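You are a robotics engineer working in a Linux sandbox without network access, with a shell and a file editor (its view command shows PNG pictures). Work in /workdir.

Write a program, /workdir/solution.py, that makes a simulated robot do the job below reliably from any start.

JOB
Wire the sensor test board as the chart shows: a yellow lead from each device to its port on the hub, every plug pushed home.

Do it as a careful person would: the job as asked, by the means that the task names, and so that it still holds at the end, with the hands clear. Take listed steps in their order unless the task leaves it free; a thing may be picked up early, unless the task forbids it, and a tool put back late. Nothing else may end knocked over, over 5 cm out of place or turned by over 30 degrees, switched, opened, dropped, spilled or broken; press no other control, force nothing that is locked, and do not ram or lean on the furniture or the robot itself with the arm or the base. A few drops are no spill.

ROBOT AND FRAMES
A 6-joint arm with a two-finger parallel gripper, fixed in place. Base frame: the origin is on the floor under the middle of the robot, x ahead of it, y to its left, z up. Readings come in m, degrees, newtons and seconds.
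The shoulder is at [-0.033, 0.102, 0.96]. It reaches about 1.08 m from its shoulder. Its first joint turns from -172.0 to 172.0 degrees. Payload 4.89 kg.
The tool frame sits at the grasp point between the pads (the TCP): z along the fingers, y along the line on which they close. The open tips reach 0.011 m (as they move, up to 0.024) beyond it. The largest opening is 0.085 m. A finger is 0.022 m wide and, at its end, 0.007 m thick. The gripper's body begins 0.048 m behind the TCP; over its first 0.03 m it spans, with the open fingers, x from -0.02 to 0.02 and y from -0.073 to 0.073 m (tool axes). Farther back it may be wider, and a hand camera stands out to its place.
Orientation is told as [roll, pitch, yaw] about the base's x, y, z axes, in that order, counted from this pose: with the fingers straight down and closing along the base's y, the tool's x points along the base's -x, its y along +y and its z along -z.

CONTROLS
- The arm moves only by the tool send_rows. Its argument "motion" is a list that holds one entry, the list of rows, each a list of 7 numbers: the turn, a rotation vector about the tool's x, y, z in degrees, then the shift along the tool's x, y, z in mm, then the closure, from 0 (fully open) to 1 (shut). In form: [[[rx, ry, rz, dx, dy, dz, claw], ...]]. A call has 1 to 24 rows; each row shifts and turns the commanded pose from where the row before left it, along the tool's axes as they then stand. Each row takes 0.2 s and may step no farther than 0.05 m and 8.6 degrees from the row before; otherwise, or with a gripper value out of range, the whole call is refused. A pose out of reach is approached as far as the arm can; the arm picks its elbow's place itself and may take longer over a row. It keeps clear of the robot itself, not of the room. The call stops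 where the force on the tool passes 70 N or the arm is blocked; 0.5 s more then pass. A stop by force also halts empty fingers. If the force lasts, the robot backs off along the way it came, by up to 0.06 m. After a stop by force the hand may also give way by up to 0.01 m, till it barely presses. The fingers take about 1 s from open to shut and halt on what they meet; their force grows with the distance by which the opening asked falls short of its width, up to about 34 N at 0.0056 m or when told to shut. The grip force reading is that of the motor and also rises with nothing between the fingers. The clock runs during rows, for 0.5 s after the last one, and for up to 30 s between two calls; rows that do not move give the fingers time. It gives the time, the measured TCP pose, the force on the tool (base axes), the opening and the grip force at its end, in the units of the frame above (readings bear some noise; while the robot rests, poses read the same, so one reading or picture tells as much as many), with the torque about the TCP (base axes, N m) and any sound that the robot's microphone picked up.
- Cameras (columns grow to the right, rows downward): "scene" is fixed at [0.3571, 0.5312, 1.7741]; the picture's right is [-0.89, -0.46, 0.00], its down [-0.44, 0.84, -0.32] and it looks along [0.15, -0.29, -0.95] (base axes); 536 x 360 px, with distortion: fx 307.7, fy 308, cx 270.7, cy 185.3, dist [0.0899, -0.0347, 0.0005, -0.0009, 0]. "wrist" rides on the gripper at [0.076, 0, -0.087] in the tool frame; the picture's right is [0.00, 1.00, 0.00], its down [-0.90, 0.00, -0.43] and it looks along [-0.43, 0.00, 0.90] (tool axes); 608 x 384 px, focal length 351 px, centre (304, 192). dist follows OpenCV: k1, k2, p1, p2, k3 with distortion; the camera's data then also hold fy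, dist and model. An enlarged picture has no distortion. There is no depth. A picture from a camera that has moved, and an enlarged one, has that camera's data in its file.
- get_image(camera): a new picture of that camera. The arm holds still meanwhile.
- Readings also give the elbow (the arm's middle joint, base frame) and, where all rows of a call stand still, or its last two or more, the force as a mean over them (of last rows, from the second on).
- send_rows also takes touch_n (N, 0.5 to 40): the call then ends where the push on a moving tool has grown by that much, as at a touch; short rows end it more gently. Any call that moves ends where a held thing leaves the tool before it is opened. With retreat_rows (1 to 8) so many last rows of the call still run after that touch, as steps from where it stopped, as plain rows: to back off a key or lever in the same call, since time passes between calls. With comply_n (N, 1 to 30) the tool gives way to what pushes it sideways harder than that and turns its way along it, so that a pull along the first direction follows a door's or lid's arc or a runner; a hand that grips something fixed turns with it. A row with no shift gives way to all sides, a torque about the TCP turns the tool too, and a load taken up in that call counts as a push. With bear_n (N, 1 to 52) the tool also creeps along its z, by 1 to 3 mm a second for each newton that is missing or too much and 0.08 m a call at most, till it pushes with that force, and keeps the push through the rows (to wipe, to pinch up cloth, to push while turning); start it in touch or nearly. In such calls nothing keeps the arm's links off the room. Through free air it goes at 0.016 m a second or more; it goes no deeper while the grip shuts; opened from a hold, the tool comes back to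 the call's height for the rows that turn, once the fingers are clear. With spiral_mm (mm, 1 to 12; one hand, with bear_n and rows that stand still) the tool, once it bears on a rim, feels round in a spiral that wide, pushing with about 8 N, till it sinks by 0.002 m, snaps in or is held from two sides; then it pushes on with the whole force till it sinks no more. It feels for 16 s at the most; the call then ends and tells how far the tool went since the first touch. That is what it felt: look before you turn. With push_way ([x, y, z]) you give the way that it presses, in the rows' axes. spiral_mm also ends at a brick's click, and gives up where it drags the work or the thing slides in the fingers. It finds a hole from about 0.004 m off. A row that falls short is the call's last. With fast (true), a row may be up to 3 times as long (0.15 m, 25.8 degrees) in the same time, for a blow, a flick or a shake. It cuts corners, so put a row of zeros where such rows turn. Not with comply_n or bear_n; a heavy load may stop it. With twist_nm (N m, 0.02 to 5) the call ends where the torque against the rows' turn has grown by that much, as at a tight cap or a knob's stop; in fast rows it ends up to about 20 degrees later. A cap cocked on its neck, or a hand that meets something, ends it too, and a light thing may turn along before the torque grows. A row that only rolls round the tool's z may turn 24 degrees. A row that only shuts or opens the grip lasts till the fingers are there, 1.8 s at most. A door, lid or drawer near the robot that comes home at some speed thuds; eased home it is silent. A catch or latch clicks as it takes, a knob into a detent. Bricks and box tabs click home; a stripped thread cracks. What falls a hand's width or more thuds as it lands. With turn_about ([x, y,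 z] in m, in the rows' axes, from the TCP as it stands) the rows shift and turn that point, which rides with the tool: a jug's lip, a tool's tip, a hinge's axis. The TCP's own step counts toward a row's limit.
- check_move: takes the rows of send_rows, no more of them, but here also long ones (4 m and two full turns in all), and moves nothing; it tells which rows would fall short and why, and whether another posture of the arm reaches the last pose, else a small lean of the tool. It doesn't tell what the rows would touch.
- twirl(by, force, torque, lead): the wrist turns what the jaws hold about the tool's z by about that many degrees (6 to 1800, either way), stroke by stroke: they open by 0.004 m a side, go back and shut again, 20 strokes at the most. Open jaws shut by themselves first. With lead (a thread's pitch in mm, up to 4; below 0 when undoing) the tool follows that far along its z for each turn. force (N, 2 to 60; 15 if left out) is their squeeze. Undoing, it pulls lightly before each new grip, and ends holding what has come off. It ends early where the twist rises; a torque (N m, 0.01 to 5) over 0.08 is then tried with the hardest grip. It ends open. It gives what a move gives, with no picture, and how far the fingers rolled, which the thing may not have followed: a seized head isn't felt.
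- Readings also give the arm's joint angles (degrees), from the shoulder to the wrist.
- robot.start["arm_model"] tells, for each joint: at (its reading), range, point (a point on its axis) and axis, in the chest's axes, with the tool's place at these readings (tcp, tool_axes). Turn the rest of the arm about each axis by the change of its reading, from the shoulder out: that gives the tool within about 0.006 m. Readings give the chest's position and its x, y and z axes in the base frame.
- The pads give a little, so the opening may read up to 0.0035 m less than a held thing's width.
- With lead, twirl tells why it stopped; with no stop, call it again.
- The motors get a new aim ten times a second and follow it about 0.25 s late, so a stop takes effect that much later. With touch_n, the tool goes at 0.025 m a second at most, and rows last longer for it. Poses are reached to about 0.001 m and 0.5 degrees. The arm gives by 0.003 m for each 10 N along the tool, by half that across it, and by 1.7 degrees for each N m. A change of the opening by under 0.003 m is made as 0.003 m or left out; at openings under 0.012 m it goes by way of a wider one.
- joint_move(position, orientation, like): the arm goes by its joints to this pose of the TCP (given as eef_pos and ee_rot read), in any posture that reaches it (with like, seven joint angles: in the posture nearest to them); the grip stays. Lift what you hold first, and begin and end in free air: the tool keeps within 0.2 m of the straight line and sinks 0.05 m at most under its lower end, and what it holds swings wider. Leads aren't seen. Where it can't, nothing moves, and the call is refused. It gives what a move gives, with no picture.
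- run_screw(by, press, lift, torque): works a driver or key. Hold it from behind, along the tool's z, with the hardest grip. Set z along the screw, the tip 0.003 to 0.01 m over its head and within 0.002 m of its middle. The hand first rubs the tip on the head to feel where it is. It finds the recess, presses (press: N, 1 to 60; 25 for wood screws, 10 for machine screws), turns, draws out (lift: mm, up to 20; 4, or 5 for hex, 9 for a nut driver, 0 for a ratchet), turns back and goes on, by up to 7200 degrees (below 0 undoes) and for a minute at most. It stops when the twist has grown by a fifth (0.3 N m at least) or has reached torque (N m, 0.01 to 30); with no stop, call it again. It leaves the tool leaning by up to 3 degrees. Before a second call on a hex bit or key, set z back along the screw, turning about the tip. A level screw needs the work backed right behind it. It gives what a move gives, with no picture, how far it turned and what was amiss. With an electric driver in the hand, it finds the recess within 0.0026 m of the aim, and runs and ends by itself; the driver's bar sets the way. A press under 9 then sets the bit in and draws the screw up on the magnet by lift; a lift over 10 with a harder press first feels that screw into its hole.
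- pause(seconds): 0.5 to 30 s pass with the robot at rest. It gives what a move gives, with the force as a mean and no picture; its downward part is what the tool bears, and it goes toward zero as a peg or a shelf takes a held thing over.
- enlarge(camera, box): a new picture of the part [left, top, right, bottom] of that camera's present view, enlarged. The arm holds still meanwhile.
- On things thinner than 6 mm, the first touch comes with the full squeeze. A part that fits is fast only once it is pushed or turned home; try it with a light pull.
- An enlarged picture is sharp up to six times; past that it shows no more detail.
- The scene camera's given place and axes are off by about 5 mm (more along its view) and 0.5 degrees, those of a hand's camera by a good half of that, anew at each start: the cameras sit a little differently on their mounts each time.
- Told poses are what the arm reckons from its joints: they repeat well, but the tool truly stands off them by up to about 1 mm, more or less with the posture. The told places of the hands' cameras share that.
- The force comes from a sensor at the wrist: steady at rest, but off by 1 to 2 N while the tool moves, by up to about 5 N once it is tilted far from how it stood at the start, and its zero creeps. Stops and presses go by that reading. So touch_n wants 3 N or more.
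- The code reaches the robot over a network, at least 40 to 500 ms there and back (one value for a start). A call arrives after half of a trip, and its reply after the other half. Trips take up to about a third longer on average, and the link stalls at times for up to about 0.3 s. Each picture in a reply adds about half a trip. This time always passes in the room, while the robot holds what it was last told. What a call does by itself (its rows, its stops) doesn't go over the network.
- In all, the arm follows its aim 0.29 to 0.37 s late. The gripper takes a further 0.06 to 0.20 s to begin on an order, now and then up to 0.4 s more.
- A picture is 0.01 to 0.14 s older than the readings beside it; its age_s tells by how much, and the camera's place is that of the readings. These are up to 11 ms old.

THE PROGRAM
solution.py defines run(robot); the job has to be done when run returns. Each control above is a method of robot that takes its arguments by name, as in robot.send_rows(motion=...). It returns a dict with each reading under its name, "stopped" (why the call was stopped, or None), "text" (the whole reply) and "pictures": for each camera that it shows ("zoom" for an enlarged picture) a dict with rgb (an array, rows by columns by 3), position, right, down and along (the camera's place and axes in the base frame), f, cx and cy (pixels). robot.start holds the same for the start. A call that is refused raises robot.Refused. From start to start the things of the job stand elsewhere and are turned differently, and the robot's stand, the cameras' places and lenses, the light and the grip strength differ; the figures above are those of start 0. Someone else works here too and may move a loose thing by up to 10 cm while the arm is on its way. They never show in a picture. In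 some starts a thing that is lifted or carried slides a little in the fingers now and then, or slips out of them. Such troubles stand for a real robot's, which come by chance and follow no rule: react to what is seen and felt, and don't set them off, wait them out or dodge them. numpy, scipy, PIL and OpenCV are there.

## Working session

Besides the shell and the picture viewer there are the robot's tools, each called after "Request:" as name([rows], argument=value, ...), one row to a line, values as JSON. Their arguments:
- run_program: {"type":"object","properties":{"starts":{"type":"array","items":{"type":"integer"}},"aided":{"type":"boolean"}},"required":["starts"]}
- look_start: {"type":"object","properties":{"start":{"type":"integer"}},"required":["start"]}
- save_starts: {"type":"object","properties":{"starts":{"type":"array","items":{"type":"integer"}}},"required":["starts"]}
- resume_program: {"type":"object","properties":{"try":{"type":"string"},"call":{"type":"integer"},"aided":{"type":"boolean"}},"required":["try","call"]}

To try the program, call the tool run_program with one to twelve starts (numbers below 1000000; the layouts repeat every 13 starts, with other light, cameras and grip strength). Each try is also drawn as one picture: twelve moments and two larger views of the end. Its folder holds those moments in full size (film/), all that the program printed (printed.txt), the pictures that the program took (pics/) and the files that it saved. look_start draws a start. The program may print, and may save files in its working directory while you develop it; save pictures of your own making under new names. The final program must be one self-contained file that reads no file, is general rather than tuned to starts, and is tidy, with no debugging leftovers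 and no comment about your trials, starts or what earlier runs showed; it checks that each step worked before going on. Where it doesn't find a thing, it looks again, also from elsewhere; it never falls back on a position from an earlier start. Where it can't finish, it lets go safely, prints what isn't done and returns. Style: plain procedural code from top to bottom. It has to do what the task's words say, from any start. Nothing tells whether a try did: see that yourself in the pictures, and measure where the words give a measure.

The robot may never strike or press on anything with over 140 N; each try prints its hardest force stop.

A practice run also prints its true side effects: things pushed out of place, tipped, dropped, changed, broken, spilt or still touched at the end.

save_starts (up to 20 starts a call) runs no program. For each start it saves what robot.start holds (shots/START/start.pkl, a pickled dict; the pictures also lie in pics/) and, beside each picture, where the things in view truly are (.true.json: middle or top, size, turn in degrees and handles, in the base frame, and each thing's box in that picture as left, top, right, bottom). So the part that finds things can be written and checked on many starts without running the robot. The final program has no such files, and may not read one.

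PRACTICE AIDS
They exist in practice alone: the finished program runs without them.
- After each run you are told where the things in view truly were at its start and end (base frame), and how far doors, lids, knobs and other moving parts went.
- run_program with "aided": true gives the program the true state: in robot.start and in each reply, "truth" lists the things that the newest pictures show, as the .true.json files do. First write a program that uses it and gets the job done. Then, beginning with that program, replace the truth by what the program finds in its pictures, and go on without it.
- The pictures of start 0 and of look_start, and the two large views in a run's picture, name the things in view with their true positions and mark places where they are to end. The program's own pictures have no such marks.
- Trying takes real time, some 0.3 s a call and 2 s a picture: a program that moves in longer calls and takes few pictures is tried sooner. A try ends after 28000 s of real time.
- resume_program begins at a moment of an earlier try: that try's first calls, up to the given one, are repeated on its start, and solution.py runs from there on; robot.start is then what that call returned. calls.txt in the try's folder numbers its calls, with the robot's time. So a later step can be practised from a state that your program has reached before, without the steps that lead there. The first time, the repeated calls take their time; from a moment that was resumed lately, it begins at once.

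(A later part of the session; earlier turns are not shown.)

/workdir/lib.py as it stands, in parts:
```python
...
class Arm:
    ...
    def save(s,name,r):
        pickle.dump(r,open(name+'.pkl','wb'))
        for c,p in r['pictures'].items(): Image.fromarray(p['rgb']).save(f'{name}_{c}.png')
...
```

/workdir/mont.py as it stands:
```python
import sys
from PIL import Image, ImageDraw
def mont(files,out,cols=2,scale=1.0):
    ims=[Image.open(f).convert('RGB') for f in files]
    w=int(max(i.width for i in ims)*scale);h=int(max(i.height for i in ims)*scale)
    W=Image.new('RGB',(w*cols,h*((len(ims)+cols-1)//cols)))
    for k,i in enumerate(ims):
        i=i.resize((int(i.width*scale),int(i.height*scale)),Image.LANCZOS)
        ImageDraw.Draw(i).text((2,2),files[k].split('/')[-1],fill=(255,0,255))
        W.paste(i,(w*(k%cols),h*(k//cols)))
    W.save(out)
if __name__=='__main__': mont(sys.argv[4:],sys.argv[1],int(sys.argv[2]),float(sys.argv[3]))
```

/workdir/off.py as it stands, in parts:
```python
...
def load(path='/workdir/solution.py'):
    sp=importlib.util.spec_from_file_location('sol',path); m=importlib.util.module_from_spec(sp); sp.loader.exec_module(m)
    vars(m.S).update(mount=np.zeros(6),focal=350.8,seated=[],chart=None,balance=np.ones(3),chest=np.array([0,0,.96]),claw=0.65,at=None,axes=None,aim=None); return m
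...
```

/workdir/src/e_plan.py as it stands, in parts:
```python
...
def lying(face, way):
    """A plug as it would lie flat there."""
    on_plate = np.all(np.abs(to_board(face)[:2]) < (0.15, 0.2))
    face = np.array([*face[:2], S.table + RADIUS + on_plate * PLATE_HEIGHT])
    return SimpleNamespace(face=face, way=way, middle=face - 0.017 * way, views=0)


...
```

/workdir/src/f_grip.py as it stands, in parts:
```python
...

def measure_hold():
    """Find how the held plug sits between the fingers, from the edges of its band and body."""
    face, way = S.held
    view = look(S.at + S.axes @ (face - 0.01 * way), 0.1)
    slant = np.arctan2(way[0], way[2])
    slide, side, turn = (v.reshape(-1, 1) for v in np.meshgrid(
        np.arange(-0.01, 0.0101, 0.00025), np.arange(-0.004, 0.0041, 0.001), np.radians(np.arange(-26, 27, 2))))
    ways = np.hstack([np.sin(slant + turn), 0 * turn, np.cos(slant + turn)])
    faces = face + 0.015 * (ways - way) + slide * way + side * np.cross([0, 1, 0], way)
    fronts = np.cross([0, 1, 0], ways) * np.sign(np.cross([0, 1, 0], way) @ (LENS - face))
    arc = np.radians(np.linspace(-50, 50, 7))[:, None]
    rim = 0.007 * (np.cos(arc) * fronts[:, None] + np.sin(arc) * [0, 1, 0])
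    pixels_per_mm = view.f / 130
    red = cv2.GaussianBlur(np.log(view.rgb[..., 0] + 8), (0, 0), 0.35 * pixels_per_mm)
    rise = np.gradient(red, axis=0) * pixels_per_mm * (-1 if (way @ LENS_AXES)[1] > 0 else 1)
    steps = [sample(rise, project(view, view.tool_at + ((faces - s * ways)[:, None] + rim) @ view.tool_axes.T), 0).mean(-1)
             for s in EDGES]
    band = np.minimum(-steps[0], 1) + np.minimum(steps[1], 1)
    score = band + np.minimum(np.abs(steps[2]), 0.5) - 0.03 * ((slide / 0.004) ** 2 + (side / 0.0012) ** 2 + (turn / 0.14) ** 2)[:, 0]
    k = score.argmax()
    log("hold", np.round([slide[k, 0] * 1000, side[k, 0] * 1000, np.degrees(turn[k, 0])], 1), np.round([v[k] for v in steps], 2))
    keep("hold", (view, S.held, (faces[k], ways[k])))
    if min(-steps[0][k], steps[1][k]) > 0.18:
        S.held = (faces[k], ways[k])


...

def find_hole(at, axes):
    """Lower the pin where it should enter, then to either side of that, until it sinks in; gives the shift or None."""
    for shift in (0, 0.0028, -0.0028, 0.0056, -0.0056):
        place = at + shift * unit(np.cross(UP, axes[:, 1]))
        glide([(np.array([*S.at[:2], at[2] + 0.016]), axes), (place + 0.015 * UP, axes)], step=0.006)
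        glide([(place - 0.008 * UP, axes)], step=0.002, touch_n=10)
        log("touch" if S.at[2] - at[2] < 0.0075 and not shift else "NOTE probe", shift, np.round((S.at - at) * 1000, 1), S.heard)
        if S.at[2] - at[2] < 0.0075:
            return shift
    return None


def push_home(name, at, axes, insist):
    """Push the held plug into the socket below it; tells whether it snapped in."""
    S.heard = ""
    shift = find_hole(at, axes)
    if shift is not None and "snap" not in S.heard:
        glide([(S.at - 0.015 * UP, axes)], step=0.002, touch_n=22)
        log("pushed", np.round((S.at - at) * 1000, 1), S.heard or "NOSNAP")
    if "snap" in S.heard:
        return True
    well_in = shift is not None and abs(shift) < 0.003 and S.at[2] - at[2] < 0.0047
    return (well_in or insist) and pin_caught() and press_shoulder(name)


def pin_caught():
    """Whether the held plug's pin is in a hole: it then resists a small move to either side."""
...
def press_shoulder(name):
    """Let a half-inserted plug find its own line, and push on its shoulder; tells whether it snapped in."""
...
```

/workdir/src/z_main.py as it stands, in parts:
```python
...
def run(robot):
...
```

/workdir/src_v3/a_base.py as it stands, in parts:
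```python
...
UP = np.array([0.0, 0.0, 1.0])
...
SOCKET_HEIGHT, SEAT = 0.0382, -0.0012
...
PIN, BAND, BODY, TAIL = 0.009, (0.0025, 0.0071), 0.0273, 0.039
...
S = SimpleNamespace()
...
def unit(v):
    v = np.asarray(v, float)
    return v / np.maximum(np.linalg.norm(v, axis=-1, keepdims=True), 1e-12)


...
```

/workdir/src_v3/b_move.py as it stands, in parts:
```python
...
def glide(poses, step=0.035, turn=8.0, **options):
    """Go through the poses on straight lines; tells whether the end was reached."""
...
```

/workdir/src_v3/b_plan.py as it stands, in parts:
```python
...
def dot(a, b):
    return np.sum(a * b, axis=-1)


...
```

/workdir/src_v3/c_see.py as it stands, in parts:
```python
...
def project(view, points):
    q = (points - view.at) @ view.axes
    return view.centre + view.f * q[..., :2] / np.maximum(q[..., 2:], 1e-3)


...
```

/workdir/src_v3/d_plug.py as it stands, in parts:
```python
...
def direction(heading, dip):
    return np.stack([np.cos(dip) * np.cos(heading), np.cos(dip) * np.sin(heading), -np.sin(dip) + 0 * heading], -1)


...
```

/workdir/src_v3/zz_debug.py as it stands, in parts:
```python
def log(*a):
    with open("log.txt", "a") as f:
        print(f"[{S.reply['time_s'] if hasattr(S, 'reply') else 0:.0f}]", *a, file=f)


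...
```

```bash
cd /workdir && python3 - <<'E'
def sub(f,a,b):
    s=open(f).read(); assert s.count(a)==1,(f,a,s.count(a)); open(f,'w').write(s.replace(a,b))
F='src/f_grip.py'
sub(F,'''def measure_hold():
''','''def held_upright():
    return abs(S.held[1][0]) < 0.3


def measure_hold(pushed):
''')
sub(F,'''    slide, side, turn = (v.reshape(-1, 1) for v in np.meshgrid(
        np.arange(-0.01, 0.0101, 0.00025), np.arange(-0.004, 0.0041, 0.001), np.radians(np.arange(-26, 27, 2))))
''','''    # Seen from behind, a slide looks like a shift to the side, and the shift is the likelier one.
    spread = (0.0008, 0.002, 0.14 if pushed else 0.05) if held_upright() else (0.004, 0.0012, 0.14)
    changes = np.array(list(product(*(np.linspace(-3, 3, n) for n in (81, 13, 25)))))
    slide, side, turn = (changes * spread).T[..., None]
''')
sub(F,'''0.03 * ((slide / 0.004) ** 2 + (side / 0.0012) ** 2 + (turn / 0.14) ** 2)[:, 0]''','''0.03 * dot(changes, changes)''')
sub(F,'''    for shift in (0, 0.0028, -0.0028, 0.0056, -0.0056):
        place = at + shift * unit(np.cross(UP, axes[:, 1]))
        glide([(np.array([*S.at[:2], at[2] + 0.016]), axes), (place + 0.015 * UP, axes)], step=0.006)
''','''    heights = []
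    for shift in (0, 0.0028, -0.0028, 0.0056, -0.0056):
        place = at + shift * unit(np.cross(UP, axes[:, 1]))
        clear = np.clip(heights[-1] + 0.004, 0.015, 0.025) if heights else 0.015
        glide([(np.array([*S.at[:2], at[2] + clear + 0.001]), axes), (place + clear * UP, axes)], step=0.006)
''')
sub(F,'''        if S.at[2] - at[2] < 0.0075:
            return shift
    return None
''','''        heights.append(S.at[2] - at[2])
        if heights[-1] < 0.0075:
            return shift
    feel_length(sorted(heights)[1])
    return None
''')
sub(F,'''def find_hole(at, axes):''','''def feel_length(height):
    """The pin stood beside the hole with the tool this far above its aim: that tells how far the plug sticks out."""
    excess = height - PIN + SEAT
    if held_upright() and 0.002 < abs(excess) < 0.012:
        log("NOTE length", round(excess * 1000, 1))
        S.held = (S.held[0] + excess * S.held[1], S.held[1])


def find_hole(at, axes):''')
sub(F,'''    well_in = shift is not None and abs(shift) < 0.003 and S.at[2] - at[2] < 0.0047
    return (well_in or insist) and pin_caught() and press_shoulder(name)
''','''    height = S.at[2] - at[2]
    if not (insist or shift is not None and abs(shift) < 0.003 and height < 0.0047):
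        return False
    if pin_caught():
        return press_shoulder(name)
    if shift is not None:
        feel_length(height + 0.001)
    return False
''')
sub(F,'        measure_hold()\n','        measure_hold(attempt > 0)\n')
E
python3 build.py z_main.py && cat > t12.py <<'E'
import off,pickle,numpy as np,glob,sys,time,re
m=off.load(); m.keep=lambda *a:None
for f in sorted(glob.glob('runs/026_*/k*_hold.pkl'))+['runs/028_start13/k2808_hold.pkl','runs/028_start13/k4027_hold.pkl']:
    v,h0,h1=pickle.load(open(f,'rb'))
    if abs(h0[1][0])>0.3 and np.random.rand()>0.15: continue
    m.S.held=h0; m.S.at=v.tool_at; m.S.axes=v.tool_axes; m.look=lambda *a:v
    o=[]; m.log=lambda *a:o.append(a)
    t=time.time(); m.measure_hold(False); t=time.time()-t
    tip=lambda h:(h[0]+0.009*h[1])*1000
    print(f[9:-9],'up' if abs(h0[1][0])<0.3 else 'sl',o[0][1],o[0][2],'tip old',np.round(tip(h1)-tip(h0),1)[::2],'new',np.round(tip(m.S.held)-tip(h0),1)[::2],round(t,2))
E
python3 t12.py
```

```text
start100/k0488 up [-0.3  2.  -1.4] [-0.56  0.78  0.13] tip old [0.  2.8] new [ 1.4 -0.3] 0.08
start100/k0649 up [ 0.1  1.  -1.4] [-0.7   0.81  0.04] tip old [-0.8  2. ] new [0.4 0.1] 0.06
start100/k0796 up [ 0.7 -1.  -1.4] [-0.59  0.63 -0.  ] tip old [-1.8  0.7] new [-1.6  0.7] 0.07
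start100/k0896 up [-0.1  1.  -2.9] [-0.53  0.55 -0.01] tip old [-0.8  1.5] new [-0.2 -0.1] 0.07
start100/k1392 up [ 0.8 -1.  -2.9] [-0.51  0.58  0.02] tip old [-2.7  0.9] new [-2.2  0.8] 0.06
start100/k1492 up [-0.4  1.  -2.9] [-0.65  0.71  0.  ] tip old [-1.7  1.4] new [-0.2 -0.4] 0.06
start12/k0084 sl [0.3 0.  2. ] [-0.86  0.54  0.82] tip old [ 0.8 -0.3] new [ 0.9 -0.2] 0.06
start12/k0464 up [0.5 0.  0. ] [-0.67  0.74  0.09] tip old [-0.8  1. ] new [0.  0.5] 0.06
start12/k0598 up [ 0.2 -1.  -1.4] [-0.75  0.75  0.05] tip old [-0.8 -1.3] new [-1.6  0.2] 0.06
start12/k0726 up [ 0.5  0.  -0.7] [-0.65  0.54 -0.  ] tip old [-0.8  0.7] new [-0.3  0.5] 0.06
start12/k0886 up [ 0.4 -2.   0.7] [-0.5   0.43  0.07] tip old [-1. -1.] new [-1.7  0.4] 0.06
start12/k0901 up [ 0.3  0.  -0.7] [-0.97  0.55 -0.02] tip old [0.  0.3] new [-0.3  0.3] 0.06
start6/k0263 sl [0.3 0.6 0. ] [-0.92  0.63  0.6 ] tip old [0.3 0.4] new [ 0.7 -0.1] 0.06
start6/k0453 up [-0.2  0.  -1.4] [-0.7  0.7  0.1] tip old [-1.7  0.2] new [-0.6 -0.2] 0.06
start6/k0504 sl [ 0.6  0.  -4. ] [-0.93  0.7   0.67] tip old [-1.7  2.3] new [-1.1  1.4] 0.06
start6/k0577 up [ 0.   0.  -1.4] [-0.77  0.8   0.04] tip old [-1.7  0.4] new [-0.6 -0. ] 0.06
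start6/k0614 up [-0.1 -1.   0.7] [-0.79  0.76  0.08] tip old [ 0.  -1.5] new [-0.7 -0.1] 0.06
start6/k0768 up [-0.2 -1.  -2.1] [-0.58  0.52  0.01] tip old [-1.8 -0.3] new [-1.9 -0.2] 0.06
start6/k0896 sl [ 0.3 -0.6 -2. ] [-0.93  0.6   0.56] tip old [-1.2  1.1] new [-0.8  1.2] 0.06
start6/k0947 up [-0.2 -1.  -2.1] [-0.45  0.45  0.  ] tip old [-1.7 -1.6] new [-1.9 -0.2] 0.06
start7/k0147 sl [ 2.7  0.  -2. ] [-0.93  0.78  0.92] tip old [1.8 2.1] new [1.1 2.6] 0.06
start7/k0428 up [-0.1  0.  -2.9] [-0.57  0.63  0.16] tip old [-1.7  0.2] new [-1.2 -0.1] 0.06
start7/k0529 sl [ 0.6 -0.6 -2. ] [-0.92  0.69  0.68] tip old [0.3 0.4] new [-0.8  1.3] 0.06
start7/k0550 up [ 0.7 -2.  -0.7] [-0.56  0.79  0.12] tip old [-1.8 -0.8] new [-2.3  0.7] 0.06
start7/k0698 up [ 0.3  2.  -2.9] [-0.42  0.59  0.02] tip old [-1.7  3.9] new [0.8 0.3] 0.06
start7/k0716 up [-0.3 -3.   2.9] [-0.68  0.64  0.06] tip old [ 0.1 -4.3] new [-1.8 -0.5] 0.06
start7/k0877 up [ 0.2 -2.   0. ] [-0.4   0.45  0.04] tip old [-2.7 -0.8] new [-2.   0.2] 0.06
start13/k2808 up [1. 6. 0.] [-0.21  0.38 -0.12] tip old [0.3 9.4] new [6. 1.] 0.05
start13/k4027 up [-0.2  3.  -1.4] [-0.46  0.65 -0.  ] tip old [0.  4.8] new [ 2.4 -0.2] 0.06
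```

Request:
run_program(starts=[201,202,203,204,205,206], aided=true)

```text
start 201: the program ran to its end; ended at 1025 s after 571 calls; force stops 0; side effects: none; picture: runs/029_start201/film.png
truly, at the start (base frame, m): yellow lead middle [0.512, 0.56, 0.743]; yellow plug middle [0.464, 0.47, 0.747], turned -9.0 degrees; yellow plug middle [0.502, 0.459, 0.747], turned 151.0 degrees; yellow lead middle [0.59, 0.62, 0.744]; yellow plug middle [0.553, 0.517, 0.747], turned 162.0 degrees; yellow plug middle [0.59, 0.527, 0.747], turned -179.0 degrees; yellow lead middle [0.643, 0.613, 0.744]; yellow plug middle [0.646, 0.513, 0.747], turned 14.0 degrees; yellow plug middle [0.683, 0.518, 0.747], turned 15.0 degrees; yellow lead middle [0.773, 0.571, 0.743]; yellow plug middle [0.729, 0.48, 0.747], turned -8.0 degrees; yellow plug middle [0.767, 0.47, 0.747], turned 157.0 degrees; yellow lead middle [0.527, -0.163, 0.743]; yellow plug middle [0.516, -0.061, 0.747], turned 3.0 degrees; yellow plug middle [0.556, -0.065, 0.747], turned 161.0 degrees; yellow lead middle [0.637, -0.132, 0.743]
truly, at the end (base frame, m): yellow lead middle [0.598, 0.317, 0.826]; yellow plug middle [0.533, 0.276, 0.792], turned -109.0 degrees; yellow plug middle [0.645, 0.255, 0.793], turned 10.0 degrees; yellow lead middle [0.581, 0.279, 0.838]; yellow plug middle [0.577, 0.188, 0.792], turned 149.0 degrees; yellow plug middle [0.645, 0.345, 0.792], turned -69.0 degrees; yellow lead middle [0.63, 0.233, 0.837]; yellow plug middle [0.577, 0.276, 0.792], turned -93.0 degrees; yellow plug middle [0.645, 0.166, 0.792], turned -10.0 degrees; yellow lead middle [0.515, 0.302, 0.807]; yellow plug middle [0.533, 0.232, 0.792], turned -124.0 degrees; yellow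 plug middle [0.466, 0.32, 0.793], turned -146.0 degrees; yellow lead middle [0.543, 0.203, 0.822]; yellow plug middle [0.533, 0.144, 0.792], turned -82.0 degrees; yellow plug middle [0.465, 0.21, 0.793], turned -72.0 degrees; yellow lead middle [0.56, 0.099, 0.814]

start 202: the program ran to its end; ended at 918 s after 555 calls; force stops 0; side effects: none; picture: runs/029_start202/film.png
truly, at the start (base frame, m): yellow lead middle [0.453, 0.705, 0.743]; yellow plug middle [0.421, 0.609, 0.747], turned -1.0 degrees; yellow plug middle [0.46, 0.604, 0.747], turned 163.0 degrees; yellow lead middle [0.581, 0.694, 0.745]; yellow plug middle [0.52, 0.611, 0.747], turned 154.0 degrees; yellow plug middle [0.557, 0.596, 0.747], turned 162.0 degrees; yellow lead middle [0.608, 0.643, 0.743]; yellow plug middle [0.6, 0.542, 0.747], turned 16.0 degrees; yellow plug middle [0.639, 0.546, 0.747], turned 176.0 degrees; yellow lead middle [0.741, 0.687, 0.743]; yellow plug middle [0.687, 0.601, 0.747], turned -14.0 degrees; yellow plug middle [0.725, 0.587, 0.747], turned 150.0 degrees; yellow lead middle [0.437, -0.04, 0.743]; yellow plug middle [0.426, 0.062, 0.747], turned 3.0 degrees; yellow plug middle [0.466, 0.058, 0.747], turned 161.0 degrees; yellow lead middle [0.592, -0.082, 0.743]
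truly, at the end (base frame, m): yellow lead middle [0.57, 0.355, 0.826]; yellow plug middle [0.527, 0.376, 0.792], turned -73.0 degrees; yellow plug middle [0.595, 0.266, 0.792], turned -24.0 degrees; yellow lead middle [0.532, 0.411, 0.818]; yellow plug middle [0.483, 0.377, 0.793], turned -64.0 degrees; yellow plug middle [0.594, 0.355, 0.793], turned 91.0 degrees; yellow lead middle [0.517, 0.384, 0.823]; yellow plug middle [0.526, 0.289, 0.793], turned -45.0 degrees; yellow plug middle [0.595, 0.445, 0.792], turned 125.0 degrees; yellow lead middle [0.453, 0.39, 0.801]; yellow plug middle [0.483, 0.332, 0.792], turned -123.0 degrees; yellow plug middle [0.416, 0.42, 0.792], turned -162.0 degrees; yellow lead middle [0.568, 0.238, 0.837]; yellow plug middle [0.595, 0.175, 0.792], turned 160.0 degrees; yellow plug middle [0.483, 0.288, 0.792], turned -84.0 degrees; yellow lead middle [0.46, 0.231, 0.835]

start 203: the program ran to its end; ended at 1073 s after 643 calls; force stops 0; side effects: none; picture: runs/029_start203/film.png
truly, at the start (base frame, m): yellow lead middle [0.403, 0.503, 0.743]; yellow plug middle [0.366, 0.408, 0.747], turned -3.0 degrees; yellow plug middle [0.405, 0.401, 0.747], turned 161.0 degrees; yellow lead middle [0.559, 0.496, 0.743]; yellow plug middle [0.499, 0.413, 0.747], turned -18.0 degrees; yellow plug middle [0.536, 0.397, 0.747], turned 147.0 degrees; yellow lead middle [0.642, 0.517, 0.743]; yellow plug middle [0.594, 0.427, 0.747], turned -10.0 degrees; yellow plug middle [0.632, 0.415, 0.747], turned 154.0 degrees; yellow lead middle [0.725, 0.503, 0.743]; yellow plug middle [0.682, 0.411, 0.747], turned -7.0 degrees; yellow plug middle [0.721, 0.401, 0.747], turned 157.0 degrees; yellow lead middle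 [0.414, -0.193, 0.743]; yellow plug middle [0.388, -0.094, 0.747], turned 12.0 degrees; yellow plug middle [0.428, -0.091, 0.747], turned 170.0 degrees; yellow lead middle [0.496, -0.239, 0.743]
truly, at the end (base frame, m): yellow lead middle [0.583, 0.219, 0.846]; yellow plug middle [0.595, 0.295, 0.792], turned 122.0 degrees; yellow plug middle [0.527, 0.138, 0.792], turned -51.0 degrees; yellow lead middle [0.59, 0.192, 0.827]; yellow plug middle [0.527, 0.226, 0.792], turned -79.0 degrees; yellow plug middle [0.595, 0.115, 0.792], turned -49.0 degrees; yellow lead middle [0.561, 0.255, 0.833]; yellow plug middle [0.483, 0.226, 0.792], turned -119.0 degrees; yellow plug middle [0.595, 0.205, 0.792], turned 26.0 degrees; yellow lead middle [0.48, 0.251, 0.864]; yellow plug middle [0.483, 0.182, 0.792], turned -120.0 degrees; yellow plug middle [0.415, 0.27, 0.792], turned -81.0 degrees; yellow lead middle [0.565, 0.089, 0.819]; yellow plug middle [0.595, 0.025, 0.792], turned 175.0 degrees; yellow plug middle [0.483, 0.138, 0.792], turned -81.0 degrees; yellow lead middle [0.503, 0.132, 0.817]

start 204: the program ran to its end; ended at 1205 s after 583 calls; force stops 0; side effects: none; picture: runs/029_start204/film.png
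truly, at the start (base frame, m): yellow lead middle [0.456, 0.632, 0.743]; yellow plug middle [0.475, 0.532, 0.747], turned 29.0 degrees; yellow plug middle [0.512, 0.547, 0.747], turned -167.0 degrees; yellow lead middle [0.619, 0.64, 0.744]; yellow plug middle [0.565, 0.553, 0.747], turned 23.0 degrees; yellow plug middle [0.603, 0.54, 0.747], turned -113.0 degrees; yellow lead middle [0.656, 0.612, 0.744]; yellow plug middle [0.646, 0.51, 0.747], turned -175.0 degrees; yellow plug middle [0.686, 0.515, 0.747], turned -175.0 degrees; yellow lead middle [0.734, 0.661, 0.743]; yellow plug middle [0.738, 0.559, 0.747], turned 20.0 degrees; yellow plug middle [0.777, 0.568, 0.747], turned -175.0 degrees; yellow lead middle [0.481, -0.106, 0.743]; yellow plug middle [0.434, -0.016, 0.747], turned 25.0 degrees; yellow plug middle [0.472, -0.004, 0.747], turned 72.0 degrees; yellow lead middle [0.538, -0.083, 0.743]
truly, at the end (base frame, m): yellow lead middle [0.644, 0.273, 0.843]; yellow plug middle [0.645, 0.215, 0.792], turned -113.0 degrees; yellow plug middle [0.577, 0.326, 0.792], turned -82.0 degrees; yellow lead middle [0.583, 0.325, 0.828]; yellow plug middle [0.577, 0.238, 0.792], turned 160.0 degrees; yellow plug middle [0.645, 0.394, 0.792], turned -30.0 degrees; yellow lead middle [0.588, 0.362, 0.833]; yellow plug middle [0.533, 0.326, 0.792], turned -110.0 degrees; yellow plug middle [0.645, 0.305, 0.792], turned 21.0 degrees; yellow lead middle [0.505, 0.345, 0.799]; yellow plug middle [0.533, 0.282, 0.792], turned -128.0 degrees; yellow plug middle [0.465, 0.37, 0.792], turned -166.0 degrees; yellow lead middle [0.556, 0.192, 0.824]; yellow plug middle [0.465, 0.151, 0.793], turned 103.0 degrees; yellow plug middle [0.577, 0.283, 0.792], turned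 -100.0 degrees; yellow lead middle [0.613, 0.19, 0.82]

start 205: the program ran to its end; ended at 1018 s after 535 calls; force stops 0; side effects: none; picture: runs/029_start205/film.png
truly, at the start (base frame, m): yellow lead middle [0.447, 0.63, 0.743]; yellow plug middle [0.462, 0.53, 0.747], turned 28.0 degrees; yellow plug middle [0.499, 0.543, 0.747], turned -168.0 degrees; yellow lead middle [0.639, 0.656, 0.743]; yellow plug middle [0.594, 0.564, 0.747], turned -8.0 degrees; yellow plug middle [0.632, 0.554, 0.747], turned 156.0 degrees; yellow lead middle [0.783, 0.503, 0.743]; yellow plug middle [0.811, 0.405, 0.747], turned 38.0 degrees; yellow plug middle [0.847, 0.424, 0.747], turned -166.0 degrees; yellow lead middle [0.756, 0.635, 0.743]; yellow plug middle [0.781, 0.536, 0.747], turned 32.0 degrees; yellow plug middle [0.819, 0.555, 0.747], turned -164.0 degrees; yellow lead middle [0.559, -0.129, 0.743]; yellow plug middle [0.538, -0.029, 0.747], turned 9.0 degrees; yellow plug middle [0.578, -0.029, 0.747], turned 167.0 degrees; yellow lead middle [0.661, -0.072, 0.743]
truly, at the end (base frame, m): yellow lead middle [0.617, 0.273, 0.808]; yellow plug middle [0.695, 0.215, 0.792], turned -115.0 degrees; yellow plug middle [0.627, 0.326, 0.792], turned -70.0 degrees; yellow lead middle [0.561, 0.353, 0.804]; yellow plug middle [0.583, 0.282, 0.792], turned -126.0 degrees; yellow plug middle [0.515, 0.37, 0.792], turned -167.0 degrees; yellow lead middle [0.686, 0.319, 0.836]; yellow plug middle [0.695, 0.395, 0.792], turned 73.0 degrees; yellow plug middle [0.627, 0.238, 0.792], turned -46.0 degrees; yellow lead middle [0.648, 0.335, 0.797]; yellow plug middle [0.584, 0.326, 0.793], turned -143.0 degrees; yellow plug middle [0.695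, 0.305, 0.792], turned 110.0 degrees; yellow lead middle [0.536, 0.177, 0.812]; yellow plug middle [0.515, 0.26, 0.792], turned -1.0 degrees; yellow plug middle [0.583, 0.194, 0.792], turned -72.0 degrees; yellow lead middle [0.606, 0.148, 0.824]

start 206: the program ran to its end; ended at 3000 s after 1434 calls; force stops 0; side effects: none; picture: runs/029_start206/film.png
truly, at the start (base frame, m): yellow lead middle [0.455, 0.565, 0.743]; yellow plug middle [0.46, 0.464, 0.747], turned 21.0 degrees; yellow plug middle [0.499, 0.474, 0.747], turned -175.0 degrees; yellow lead middle [0.557, 0.567, 0.743]; yellow plug middle [0.546, 0.466, 0.747], turned 12.0 degrees; yellow plug middle [0.586, 0.47, 0.747], turned 176.0 degrees; yellow lead middle [0.689, 0.573, 0.743]; yellow plug middle [0.629, 0.491, 0.747], turned -18.0 degrees; yellow plug middle [0.665, 0.474, 0.747], turned 146.0 degrees; yellow lead middle [0.769, 0.582, 0.743]; yellow plug middle [0.72, 0.493, 0.747], turned -11.0 degrees; yellow plug middle [0.757, 0.481, 0.747], turned 153.0 degrees; yellow lead middle [0.56, -0.144, 0.743]; yellow plug middle [0.496, -0.064, 0.747], turned 36.0 degrees; yellow plug middle [0.532, -0.046, 0.747], turned -166.0 degrees; yellow lead middle [0.656, -0.14, 0.743]
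truly, at the end (base frame, m): yellow lead middle [0.582, 0.29, 0.832]; yellow plug middle [0.645, 0.255, 0.792], turned 159.0 degrees; yellow plug middle [0.533, 0.277, 0.793], turned -164.0 degrees; yellow lead middle [0.601, 0.258, 0.816]; yellow plug middle [0.578, 0.276, 0.793], turned -4.0 degrees; yellow plug middle [0.645, 0.165, 0.793], turned 152.0 degrees; yellow lead middle [0.571, 0.279, 0.81]; yellow plug middle [0.577, 0.189, 0.793], turned -46.0 degrees; yellow plug middle [0.645, 0.345, 0.792], turned 109.0 degrees; yellow lead middle [0.466, 0.249, 0.821]; yellow plug middle [0.533, 0.232, 0.792], turned -126.0 degrees; yellow plug middle [0.465, 0.32, 0.792], turned 144.0 degrees; yellow lead middle [0.616, 0.148, 0.812]; yellow plug middle [0.645, 0.075, 0.792], turned 168.0 degrees; yellow plug middle [0.533, 0.188, 0.792], turned -79.0 degrees; yellow lead middle [0.525, 0.149, 0.838]
```

```bash
cd /workdir; cat > sb.sh <<'E'
#!/bin/bash
# very brief summary: only leads with something unusual
python3 sm.py $1 | sed -E 's/[0-9]+:NOTE probe [-0-9.]+ \[[^]]*\]/p/g; s/[0-9]+:STOPPED +e? ?\[[^]]*\]/s/g; s/[0-9]+:NOTE swept [-0-9. ]+/sw /g; s/[0-9]+:route unfit[^g>T]*//g; s/FORCED DROP/DROP/g; s/TROUBLE the plug slipped out of the fingers/SLIP/g;s/[0-9]+:PUT DOWN [0-9.]+ \[[^]]*\] \[[^]]*\]/PD/g; s/ _start[0-9]+ [0-9]+://; s/[0-9]+:hold \[[^]]*\] \[[^]]*\]/h/g; s/[0-9]+:NOTE caught \[[^]]*\]/c/g; s/[0-9]*:pushed \[[^]]*\] NOSNAP/NS/g; s/TROUBLE the (plug is |lead.s )?/T:/g; s/ board.*//' | grep -E "^0|SEATED| p |NS|T:|TROUBLE|SLIP|pop|NOTE|STOP|closed|HEARD|pulled" | cut -c1-${2:-260}
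E
chmod +x sb.sh; ./sb.sh 029
```

```text
029_start201
 36 BELT: g35(9,29 h-78 d0) >1 g25(5,32 h75 d29) >BELT h NS c 156:SHOULDER snap 0.0586 
 507 CLAMP: g35(15,-23 h105 d0) >CLAMP >2 g25(-6,-21 h-135 d26) 605:T:no longer where it was seen 
 819 AIR: g90(17,26 h-103 d0) PD g40(7,25 h-94 d0) >AIR >6 g45(-1,25 h87 d0) >AIR p p p NS c 1005:SHOULDER snap 0.0543 
 1025 SEATED 14 grip 39.5
029_start202
 33 BELT: g45(-9,28 h-97 d0) >1 g90(0,32 h74 d0) PD g40(-12,27 h110 d0) >BELT 
 379 READY: g30(-4,-24 h84 d0) closed 0.014 44.0 [-0.7, 7.1, -1.3] >READY >7 g45(-18,-23 h-147 d0) >READY 
 506 CLAMP: g30(12,-22 h89 d0) closed 0.014 44.0 [-0.9, 7.1, -1.1] >CLAMP h >2 g25(0,-20 h-112 d37) >CLAMP h p p p NS c 635:SHOULDER snap 0.0542 
 639 NEST A: g40(10,22 h-83 d0) >NEST A p p p >3 g35(1,21 h56 d16) >NEST A 
 918 SEATED 14 grip 43.8
029_start203
 34 BELT: g35(-1,24 h-114 d0) >1 g40(1,32 h77 d0) >BELT 
 440 CLAMP: g35(16,-23 h80 d0) >CLAMP >2 NS c 516:SHOULDER  0.0565 >2 s sw :T:plug cannot be gripped where it lies 
 570 CLAMP: 647:T:free plug was not found 
 657 CLAMP: >2 p p p p p 720:NOTE length 2.9 >2 s sw g40(-4,-21 h-130 d8) >CLAMP 
 1073 SEATED 14 grip 29.5
029_start204
 40 BELT: g35(-4,28 h-67 d0) >1 g30(-7,31 h126 d0) >BELT 
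 730 NEST A: g30(-2,29 h140 d5) >NEST A p p p p p >NEST A s sw p p p p p >NEST A s sw p p p p p c >NEST A s sw >3 g40(-1,14 h72 d27) >NEST A h 
 1204 SEATED 14 grip 42.0
029_start205
 40 BELT: g35(-10,27 h-70 d0) >1 g35(-12,27 h144 d0) >BELT 
 280 NEST B: g35(18,26 h-63 d12) >5 h p p p p p >5 s sw p p g45(-4,32 h105 d0) >NEST B 437:STOPPED out of reach [0.7, 0.2, 3.4] 
 1017 SEATED 14 grip 36.5
029_start206
 38 BELT: g35(-5,25 h-76 d0) >1 g35(-9,29 h137 d0) >BELT 
 504 CLAMP: g30(22,-18 h56 d0) >CLAMP >2 pop 587:HEARD thud g25(6,-20 h-45 d19) >CLAMP 
 653 BELT: 665:T:fingers did not get down to the seated plug 
 670 BELT: s s s s s s >1 pop h 721:T:lead is caught 
 744 BELT: 838:T:free plug was not found 
 852 BELT: s s s s s s >1 h NS c 964:SHOULDER  0.0578 >1 976:SLIP s s 
 995 BELT: 1026:NOTE drag 0.056 0.01 0 [-0.035 -0.003  0.   ] s 1037:NOTE cord 0.0068 g25(4,14 h-62 d18) 1060:T:no longer where it was seen 
 1065 BELT: g25(4,14 h-62 d18) 1107:T:no longer where it was seen 
 1113 BELT: 1156:NOTE drag 0.08 0.005 0 [ 0.034  0.01  -0.   ] 1167:NOTE cord 0.0029 s 1178:T:not where it was put 
 1184 BELT: 1255:NOTE drag 0.08 0.005 0 [ 0.033  0.011 -0.   ] 1266:NOTE cord 0.0029 s 1274:T:not where it was put 
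 1279 BELT: 1310:NOTE drag 0.08 0.01 0 [ 0.033  0.011 -0.   ] 1321:NOTE cord 0.0029 s 1329:T:not where it was put 
 1334 BELT: 1373:NOTE drag 0.08 0.01 0 [ 0.033  0.011 -0.   ] 1385:NOTE cord 0.0029 s 1392:T:not where it was put 
 1555 NEST A: g35(-4,20 h-138 d0) s s s s s s 1658:T:lead is caught 
 1684 NEST A: g25(-1,20 h-60 d12) s 1756:HEARD thud 1756:STOPPED the held thing left the tool; the commanded pose is  1756:SLIP 
 1762 NEST A: g40(2,18 h132 d4) 1800:T:no longer where it was seen 
 1805 NEST A: g40(3,16 h121 d22) 1836:T:no longer where it was seen 
 1841 NEST A: g40(3,16 h122 d22) 1873:T:no longer where it was seen 
 1878 NEST A: 1923:T:plug cannot be gripped where it lies 1930:STOPPED out of reach [0.9, 0.7, 0.2] 
 2364 BELT: g90(1,15 h168 d9) PD g30(-1,22 h-64 d0) s s pop >BELT >1 g90(-3,22 h76 d0) PD g40(-10,29 h113 d-7) >BELT 
 2646 NEST B: >5 NS c 2717:SHOULDER  0.0573 >5 s sw p p p p p >5 s sw p 2778:STOPPED the held thing left the tool; the commanded pose is  p p p p 2789:NOTE length 2.5 c >5 s sw NS >5 s sw NS >5 s sw NS c 2884:SHOULDER snap 0.0565 g90(-1,24 h57 d0) PD g40(-12,2
 3000 SEATED 14 grip 29.9
```

```bash
cd /workdir && sh(){ awk -F'[][]' -v a=$2 -v b=$3 '$2>=a && $2<=b' runs/029_start$1/log.txt | grep -v recheck | cut -c1-130; echo; }; sh 206 560 600; grep -E " (57[0-9]|58[0-9])\." runs/029_start206/calls.txt | awk '{printf "%s:%s:%s ",$1,$2,$4}'; echo; sh 204 760 975 | grep -v -E "STOPPED|swept"; sh 203 500 650 | grep -E "found|side|TROUB|SHOU|push|touch|hold"
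```

```text
[564] regrip 0.0141 [-0.1, -1.2, 0.1]
[566] HEARD pop
[566] pulled pop 
[566] insert 2 0.37 [-100.    0.    0.]
[570] hold [-0.1 -1.  -2.9] [-0.53  0.77  0.14]
[572] hole 0.96 [ 0.2 -0.2  0. ]
[576] touch 0 [ 0.7 -0.7  4.8] 
[579] pushed [ 0.7 -0.7  0.1] snap
[584] HEARD pop
[587] HEARD thud
[587] side -1.0 [(6, -20, 0.88)]
[598] found [(6, -20, -3, -45, 20, 0.9)]

311:570.0:enlarge 312:572.0:send_rows 313:572.3:enlarge 314:573.9:send_rows 315:576.4:send_rows 316:579.0:send_rows 317:580.1:send_rows 318:581.3:send_rows 319:583.8:send_rows 320:587.1:send_rows 321:587.3:enlarge 322:587.7:enlarge 
[760] closed 0.0141 41.7 [5.3, -2.5, 2.9]
[780] insert NEST A 0.21 [160. -30.   0.]
[782] hold [ 0.3 -0.6  0. ] [-0.68  0.35  0.12]
[785] hole 0.9 [-1.  0.  0.]
[789] NOTE probe 0 [ 0.1 -1.  10.7] 
[792] NOTE probe 0.0028 [ 2.8 -1.1 10.9] 
[796] NOTE probe -0.0028 [-1.9  0.7 11.1] 
[800] NOTE probe 0.0056 [ 5.  -1.9 11. ] 
[803] NOTE probe -0.0056 [-4.9  2.2 11. ] 
[806] insert NEST A 0.45 [110. -30.   0.]
[809] hold [ 0.3 -0.6  4. ] [-0.66  0.4   0.22]
[812] hole 0.88 [-0.2  1.   0. ]
[825] NOTE probe 0 [-0.3 -0.9 10.8] 
[829] NOTE probe 0.0028 [ 1.1 -2.8 10.8] 
[832] NOTE probe -0.0028 [-0.9  2.2 11.2] 
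[836] NOTE probe 0.0056 [ 1.3 -5.  10.8] 
[840] NOTE probe -0.0056 [-1.5  5.  11. ] 
[842] insert NEST A 0.73 [-130.  -34.    0.]
[852] hold [ 0.3 -0.6  0. ] [-0.82  0.5   0.07]
[855] hole 0.9 [ 0.2 -0.6  0. ]
[868] NOTE probe 0 [ 1.2 -1.8  9.3] 
[872] NOTE probe 0.0028 [ 1.   3.2 10.7] 
[876] NOTE probe -0.0028 [-1.3 -1.7 10.6] 
[879] NOTE probe 0.0056 [ 3.4  3.8 10.7] 
[883] NOTE probe -0.0056 [-3.6 -4.1 10.8] 
[887] NOTE caught [3.1 3.5]
[890] insert NEST A 1.24 [180. -34.   0.]
[903] hold [ 0.3 -0.6  0. ] [-0.89  0.61  0.32]
[905] hole 0.9 [-0.4 -0.2  0. ]
[919] touch 0 [ 0.2 -1.1  6.3] 
[922] pushed [ 1.5 -0.9  1.2] snap
[929] regrip 0.0141 [0.7, -2.3, 0.6]
[932] HEARD pop
[932] pulled pop 
[932] insert 3 0.67 [130.   0.   0.]
[935] drift [ 3.3 -2.1  0.9]
[935] hold [-0.3  1.  -0.7] [-0.57  0.57 -0.  ]
[938] hole 0.62 [-0.2  0.   0. ]
[942] touch 0 [-0.2 -0.3  5.9] 
[945] pushed [-0.1 -0.4  0.1] snap
[954] drift [-1.9 -1.2  1.8]
[954] side 1.0 [(19, 29, 0.86), (22, 30, 0.86)]
[967] found [(-1, 14, -3, 70, 34, 0.62)]
[974] found [(-1, 14, -2, 73, 27, 0.8)]
[974] grip slant 40 [-99.  22.  10.] [-0.009  0.139 -0.024] [ 0.26  0.85 -0.46]

[503] touch 0 [-0.8 -0.3  4.9] 
[505] pushed [-1.1 -0.8  2.5] NOSNAP
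[516] SHOULDER  0.0565
[526] hold [ 0.6 -2.   2. ] [-0.8   0.84  0.16]
[540] touch 0 [-1.  -0.1  5. ] 
[542] pushed [-0.4 -0.2 -0.3] snap
[550] side -1.0 [(13, -20, 0.9)]
[559] found [(13, -20, -3, -30, 12, 0.9)]
[565] found [(13, -20, -3, -30, 12, 0.97)]
[565] TROUBLE the plug cannot be gripped where it lies
[578] side -1.0 [(13, -20, 0.9)]
[588] found [(13, -20, -3, -31, 10, 0.9)]
[593] found [(13, -20, -3, -30, 14, 0.93)]
[599] found []
[603] found [(13, -20, -3, -31, 11, 0.9)]
[608] found [(13, -20, -3, -30, 14, 0.93)]
[614] found []
[618] found []
[627] found []
[640] found []
[647] found [(17, 24, -3, -103, 0, 0.8)]
[647] TROUBLE the lead's free plug was not found
```

```bash
cd /workdir && python3 - <<'E'
import glob,pickle,numpy as np
from PIL import Image
from mont import mont
fs=[]
def add(run,pat):
    for f in sorted(glob.glob(f'runs/{run}/{pat}')):
        if f.endswith('.png'): fs.append(f); continue
        v=pickle.load(open(f,'rb')); v=v[0] if isinstance(v,tuple) else v
        o='v/'+run[-3:]+f.split('/')[-1][:-4]+'.png'; Image.fromarray((255*(v.rgb/255)**0.7).astype(np.uint8)).save(o); fs.append(o)
add('029_start206','s0504*'); add('029_start206','k056*hol*'); add('029_start206','k057*hol*'); add('029_start206','s0[56]*lying.png')
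add('029_start203','s056*trouble.png')
print(fs); mont(fs[:6],'v/m.png',3,0.7)
E
```

```text
['runs/029_start206/s0504_done.png', 'v/206k0570_hold.png', 'v/206k0572_hole.png', 'runs/029_start206/s0605_lying.png', 'runs/029_start203/s0565_trouble.png']
```

View /workdir/v/m.png

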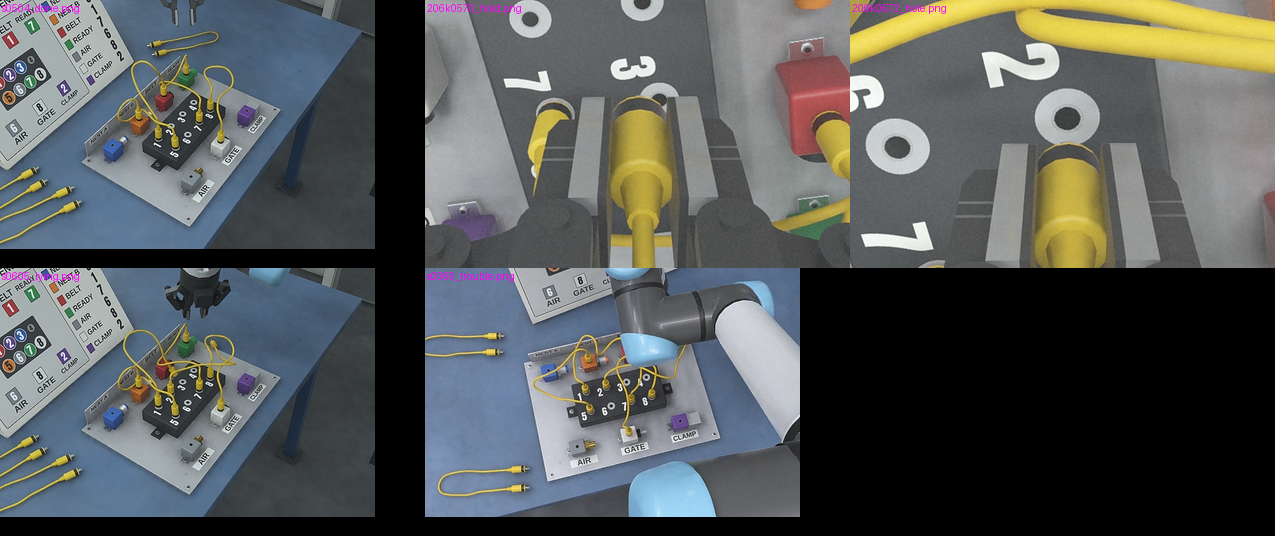

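```bash
cd /workdir && cat > t13.py <<'E'
import off,pickle,numpy as np,sys,cv2,glob
from PIL import Image
from mont import mont
m=off.load(); fs=[]
run=sys.argv[1]
vars(m.S).update(pickle.load(open(f'runs/{run}/Send.pkl','rb')))
for a in sys.argv[2:]:
    f=glob.glob(f'runs/{run}/k{a}_hole.pkl')[0]
    v=pickle.load(open(f,'rb'))
    hf=[x for x in sorted(glob.glob(f'runs/{run}/k*_hold.pkl')) if x<f][-1]
    face,way=pickle.load(open(hf,'rb'))[2]
    im=(255*(v.rgb/255)**0.7).astype(np.uint8).copy()
    e1=np.cross([0,1,0],way); ang=np.linspace(0,2*np.pi,60)[:,None]
    for s,r in ((-0.009,0.0025),(0.0022,.0071),(0.0082,.0071),(0.028,.0071)):
        P=face-s*way+r*(np.cos(ang)*e1+np.sin(ang)*np.array([0,1,0]))
        for u in m.project(v,v.tool_at+P@v.tool_axes.T): cv2.circle(im,(int(u[0]),int(u[1])),0,(0,255,255),-1)
    tip=v.tool_at+v.tool_axes@(face+0.009*way); tip[2]=m.S.origin[2]
    for u in m.project(v,tip+0.0031*m.direction(ang[:,0],0)): cv2.circle(im,(int(u[0]),int(u[1])),0,(255,0,0),-1)
    o='v/'+f.split('/')[-1][:-4]+'.png'; Image.fromarray(im[40:384,190:420]).save(o); fs.append(o)
mont(fs,'v/m.png',5,1.2)
E
python3 t13.py 029_start204 '078?' '081?' '085?' '090?'
```

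```text
(no output)
```

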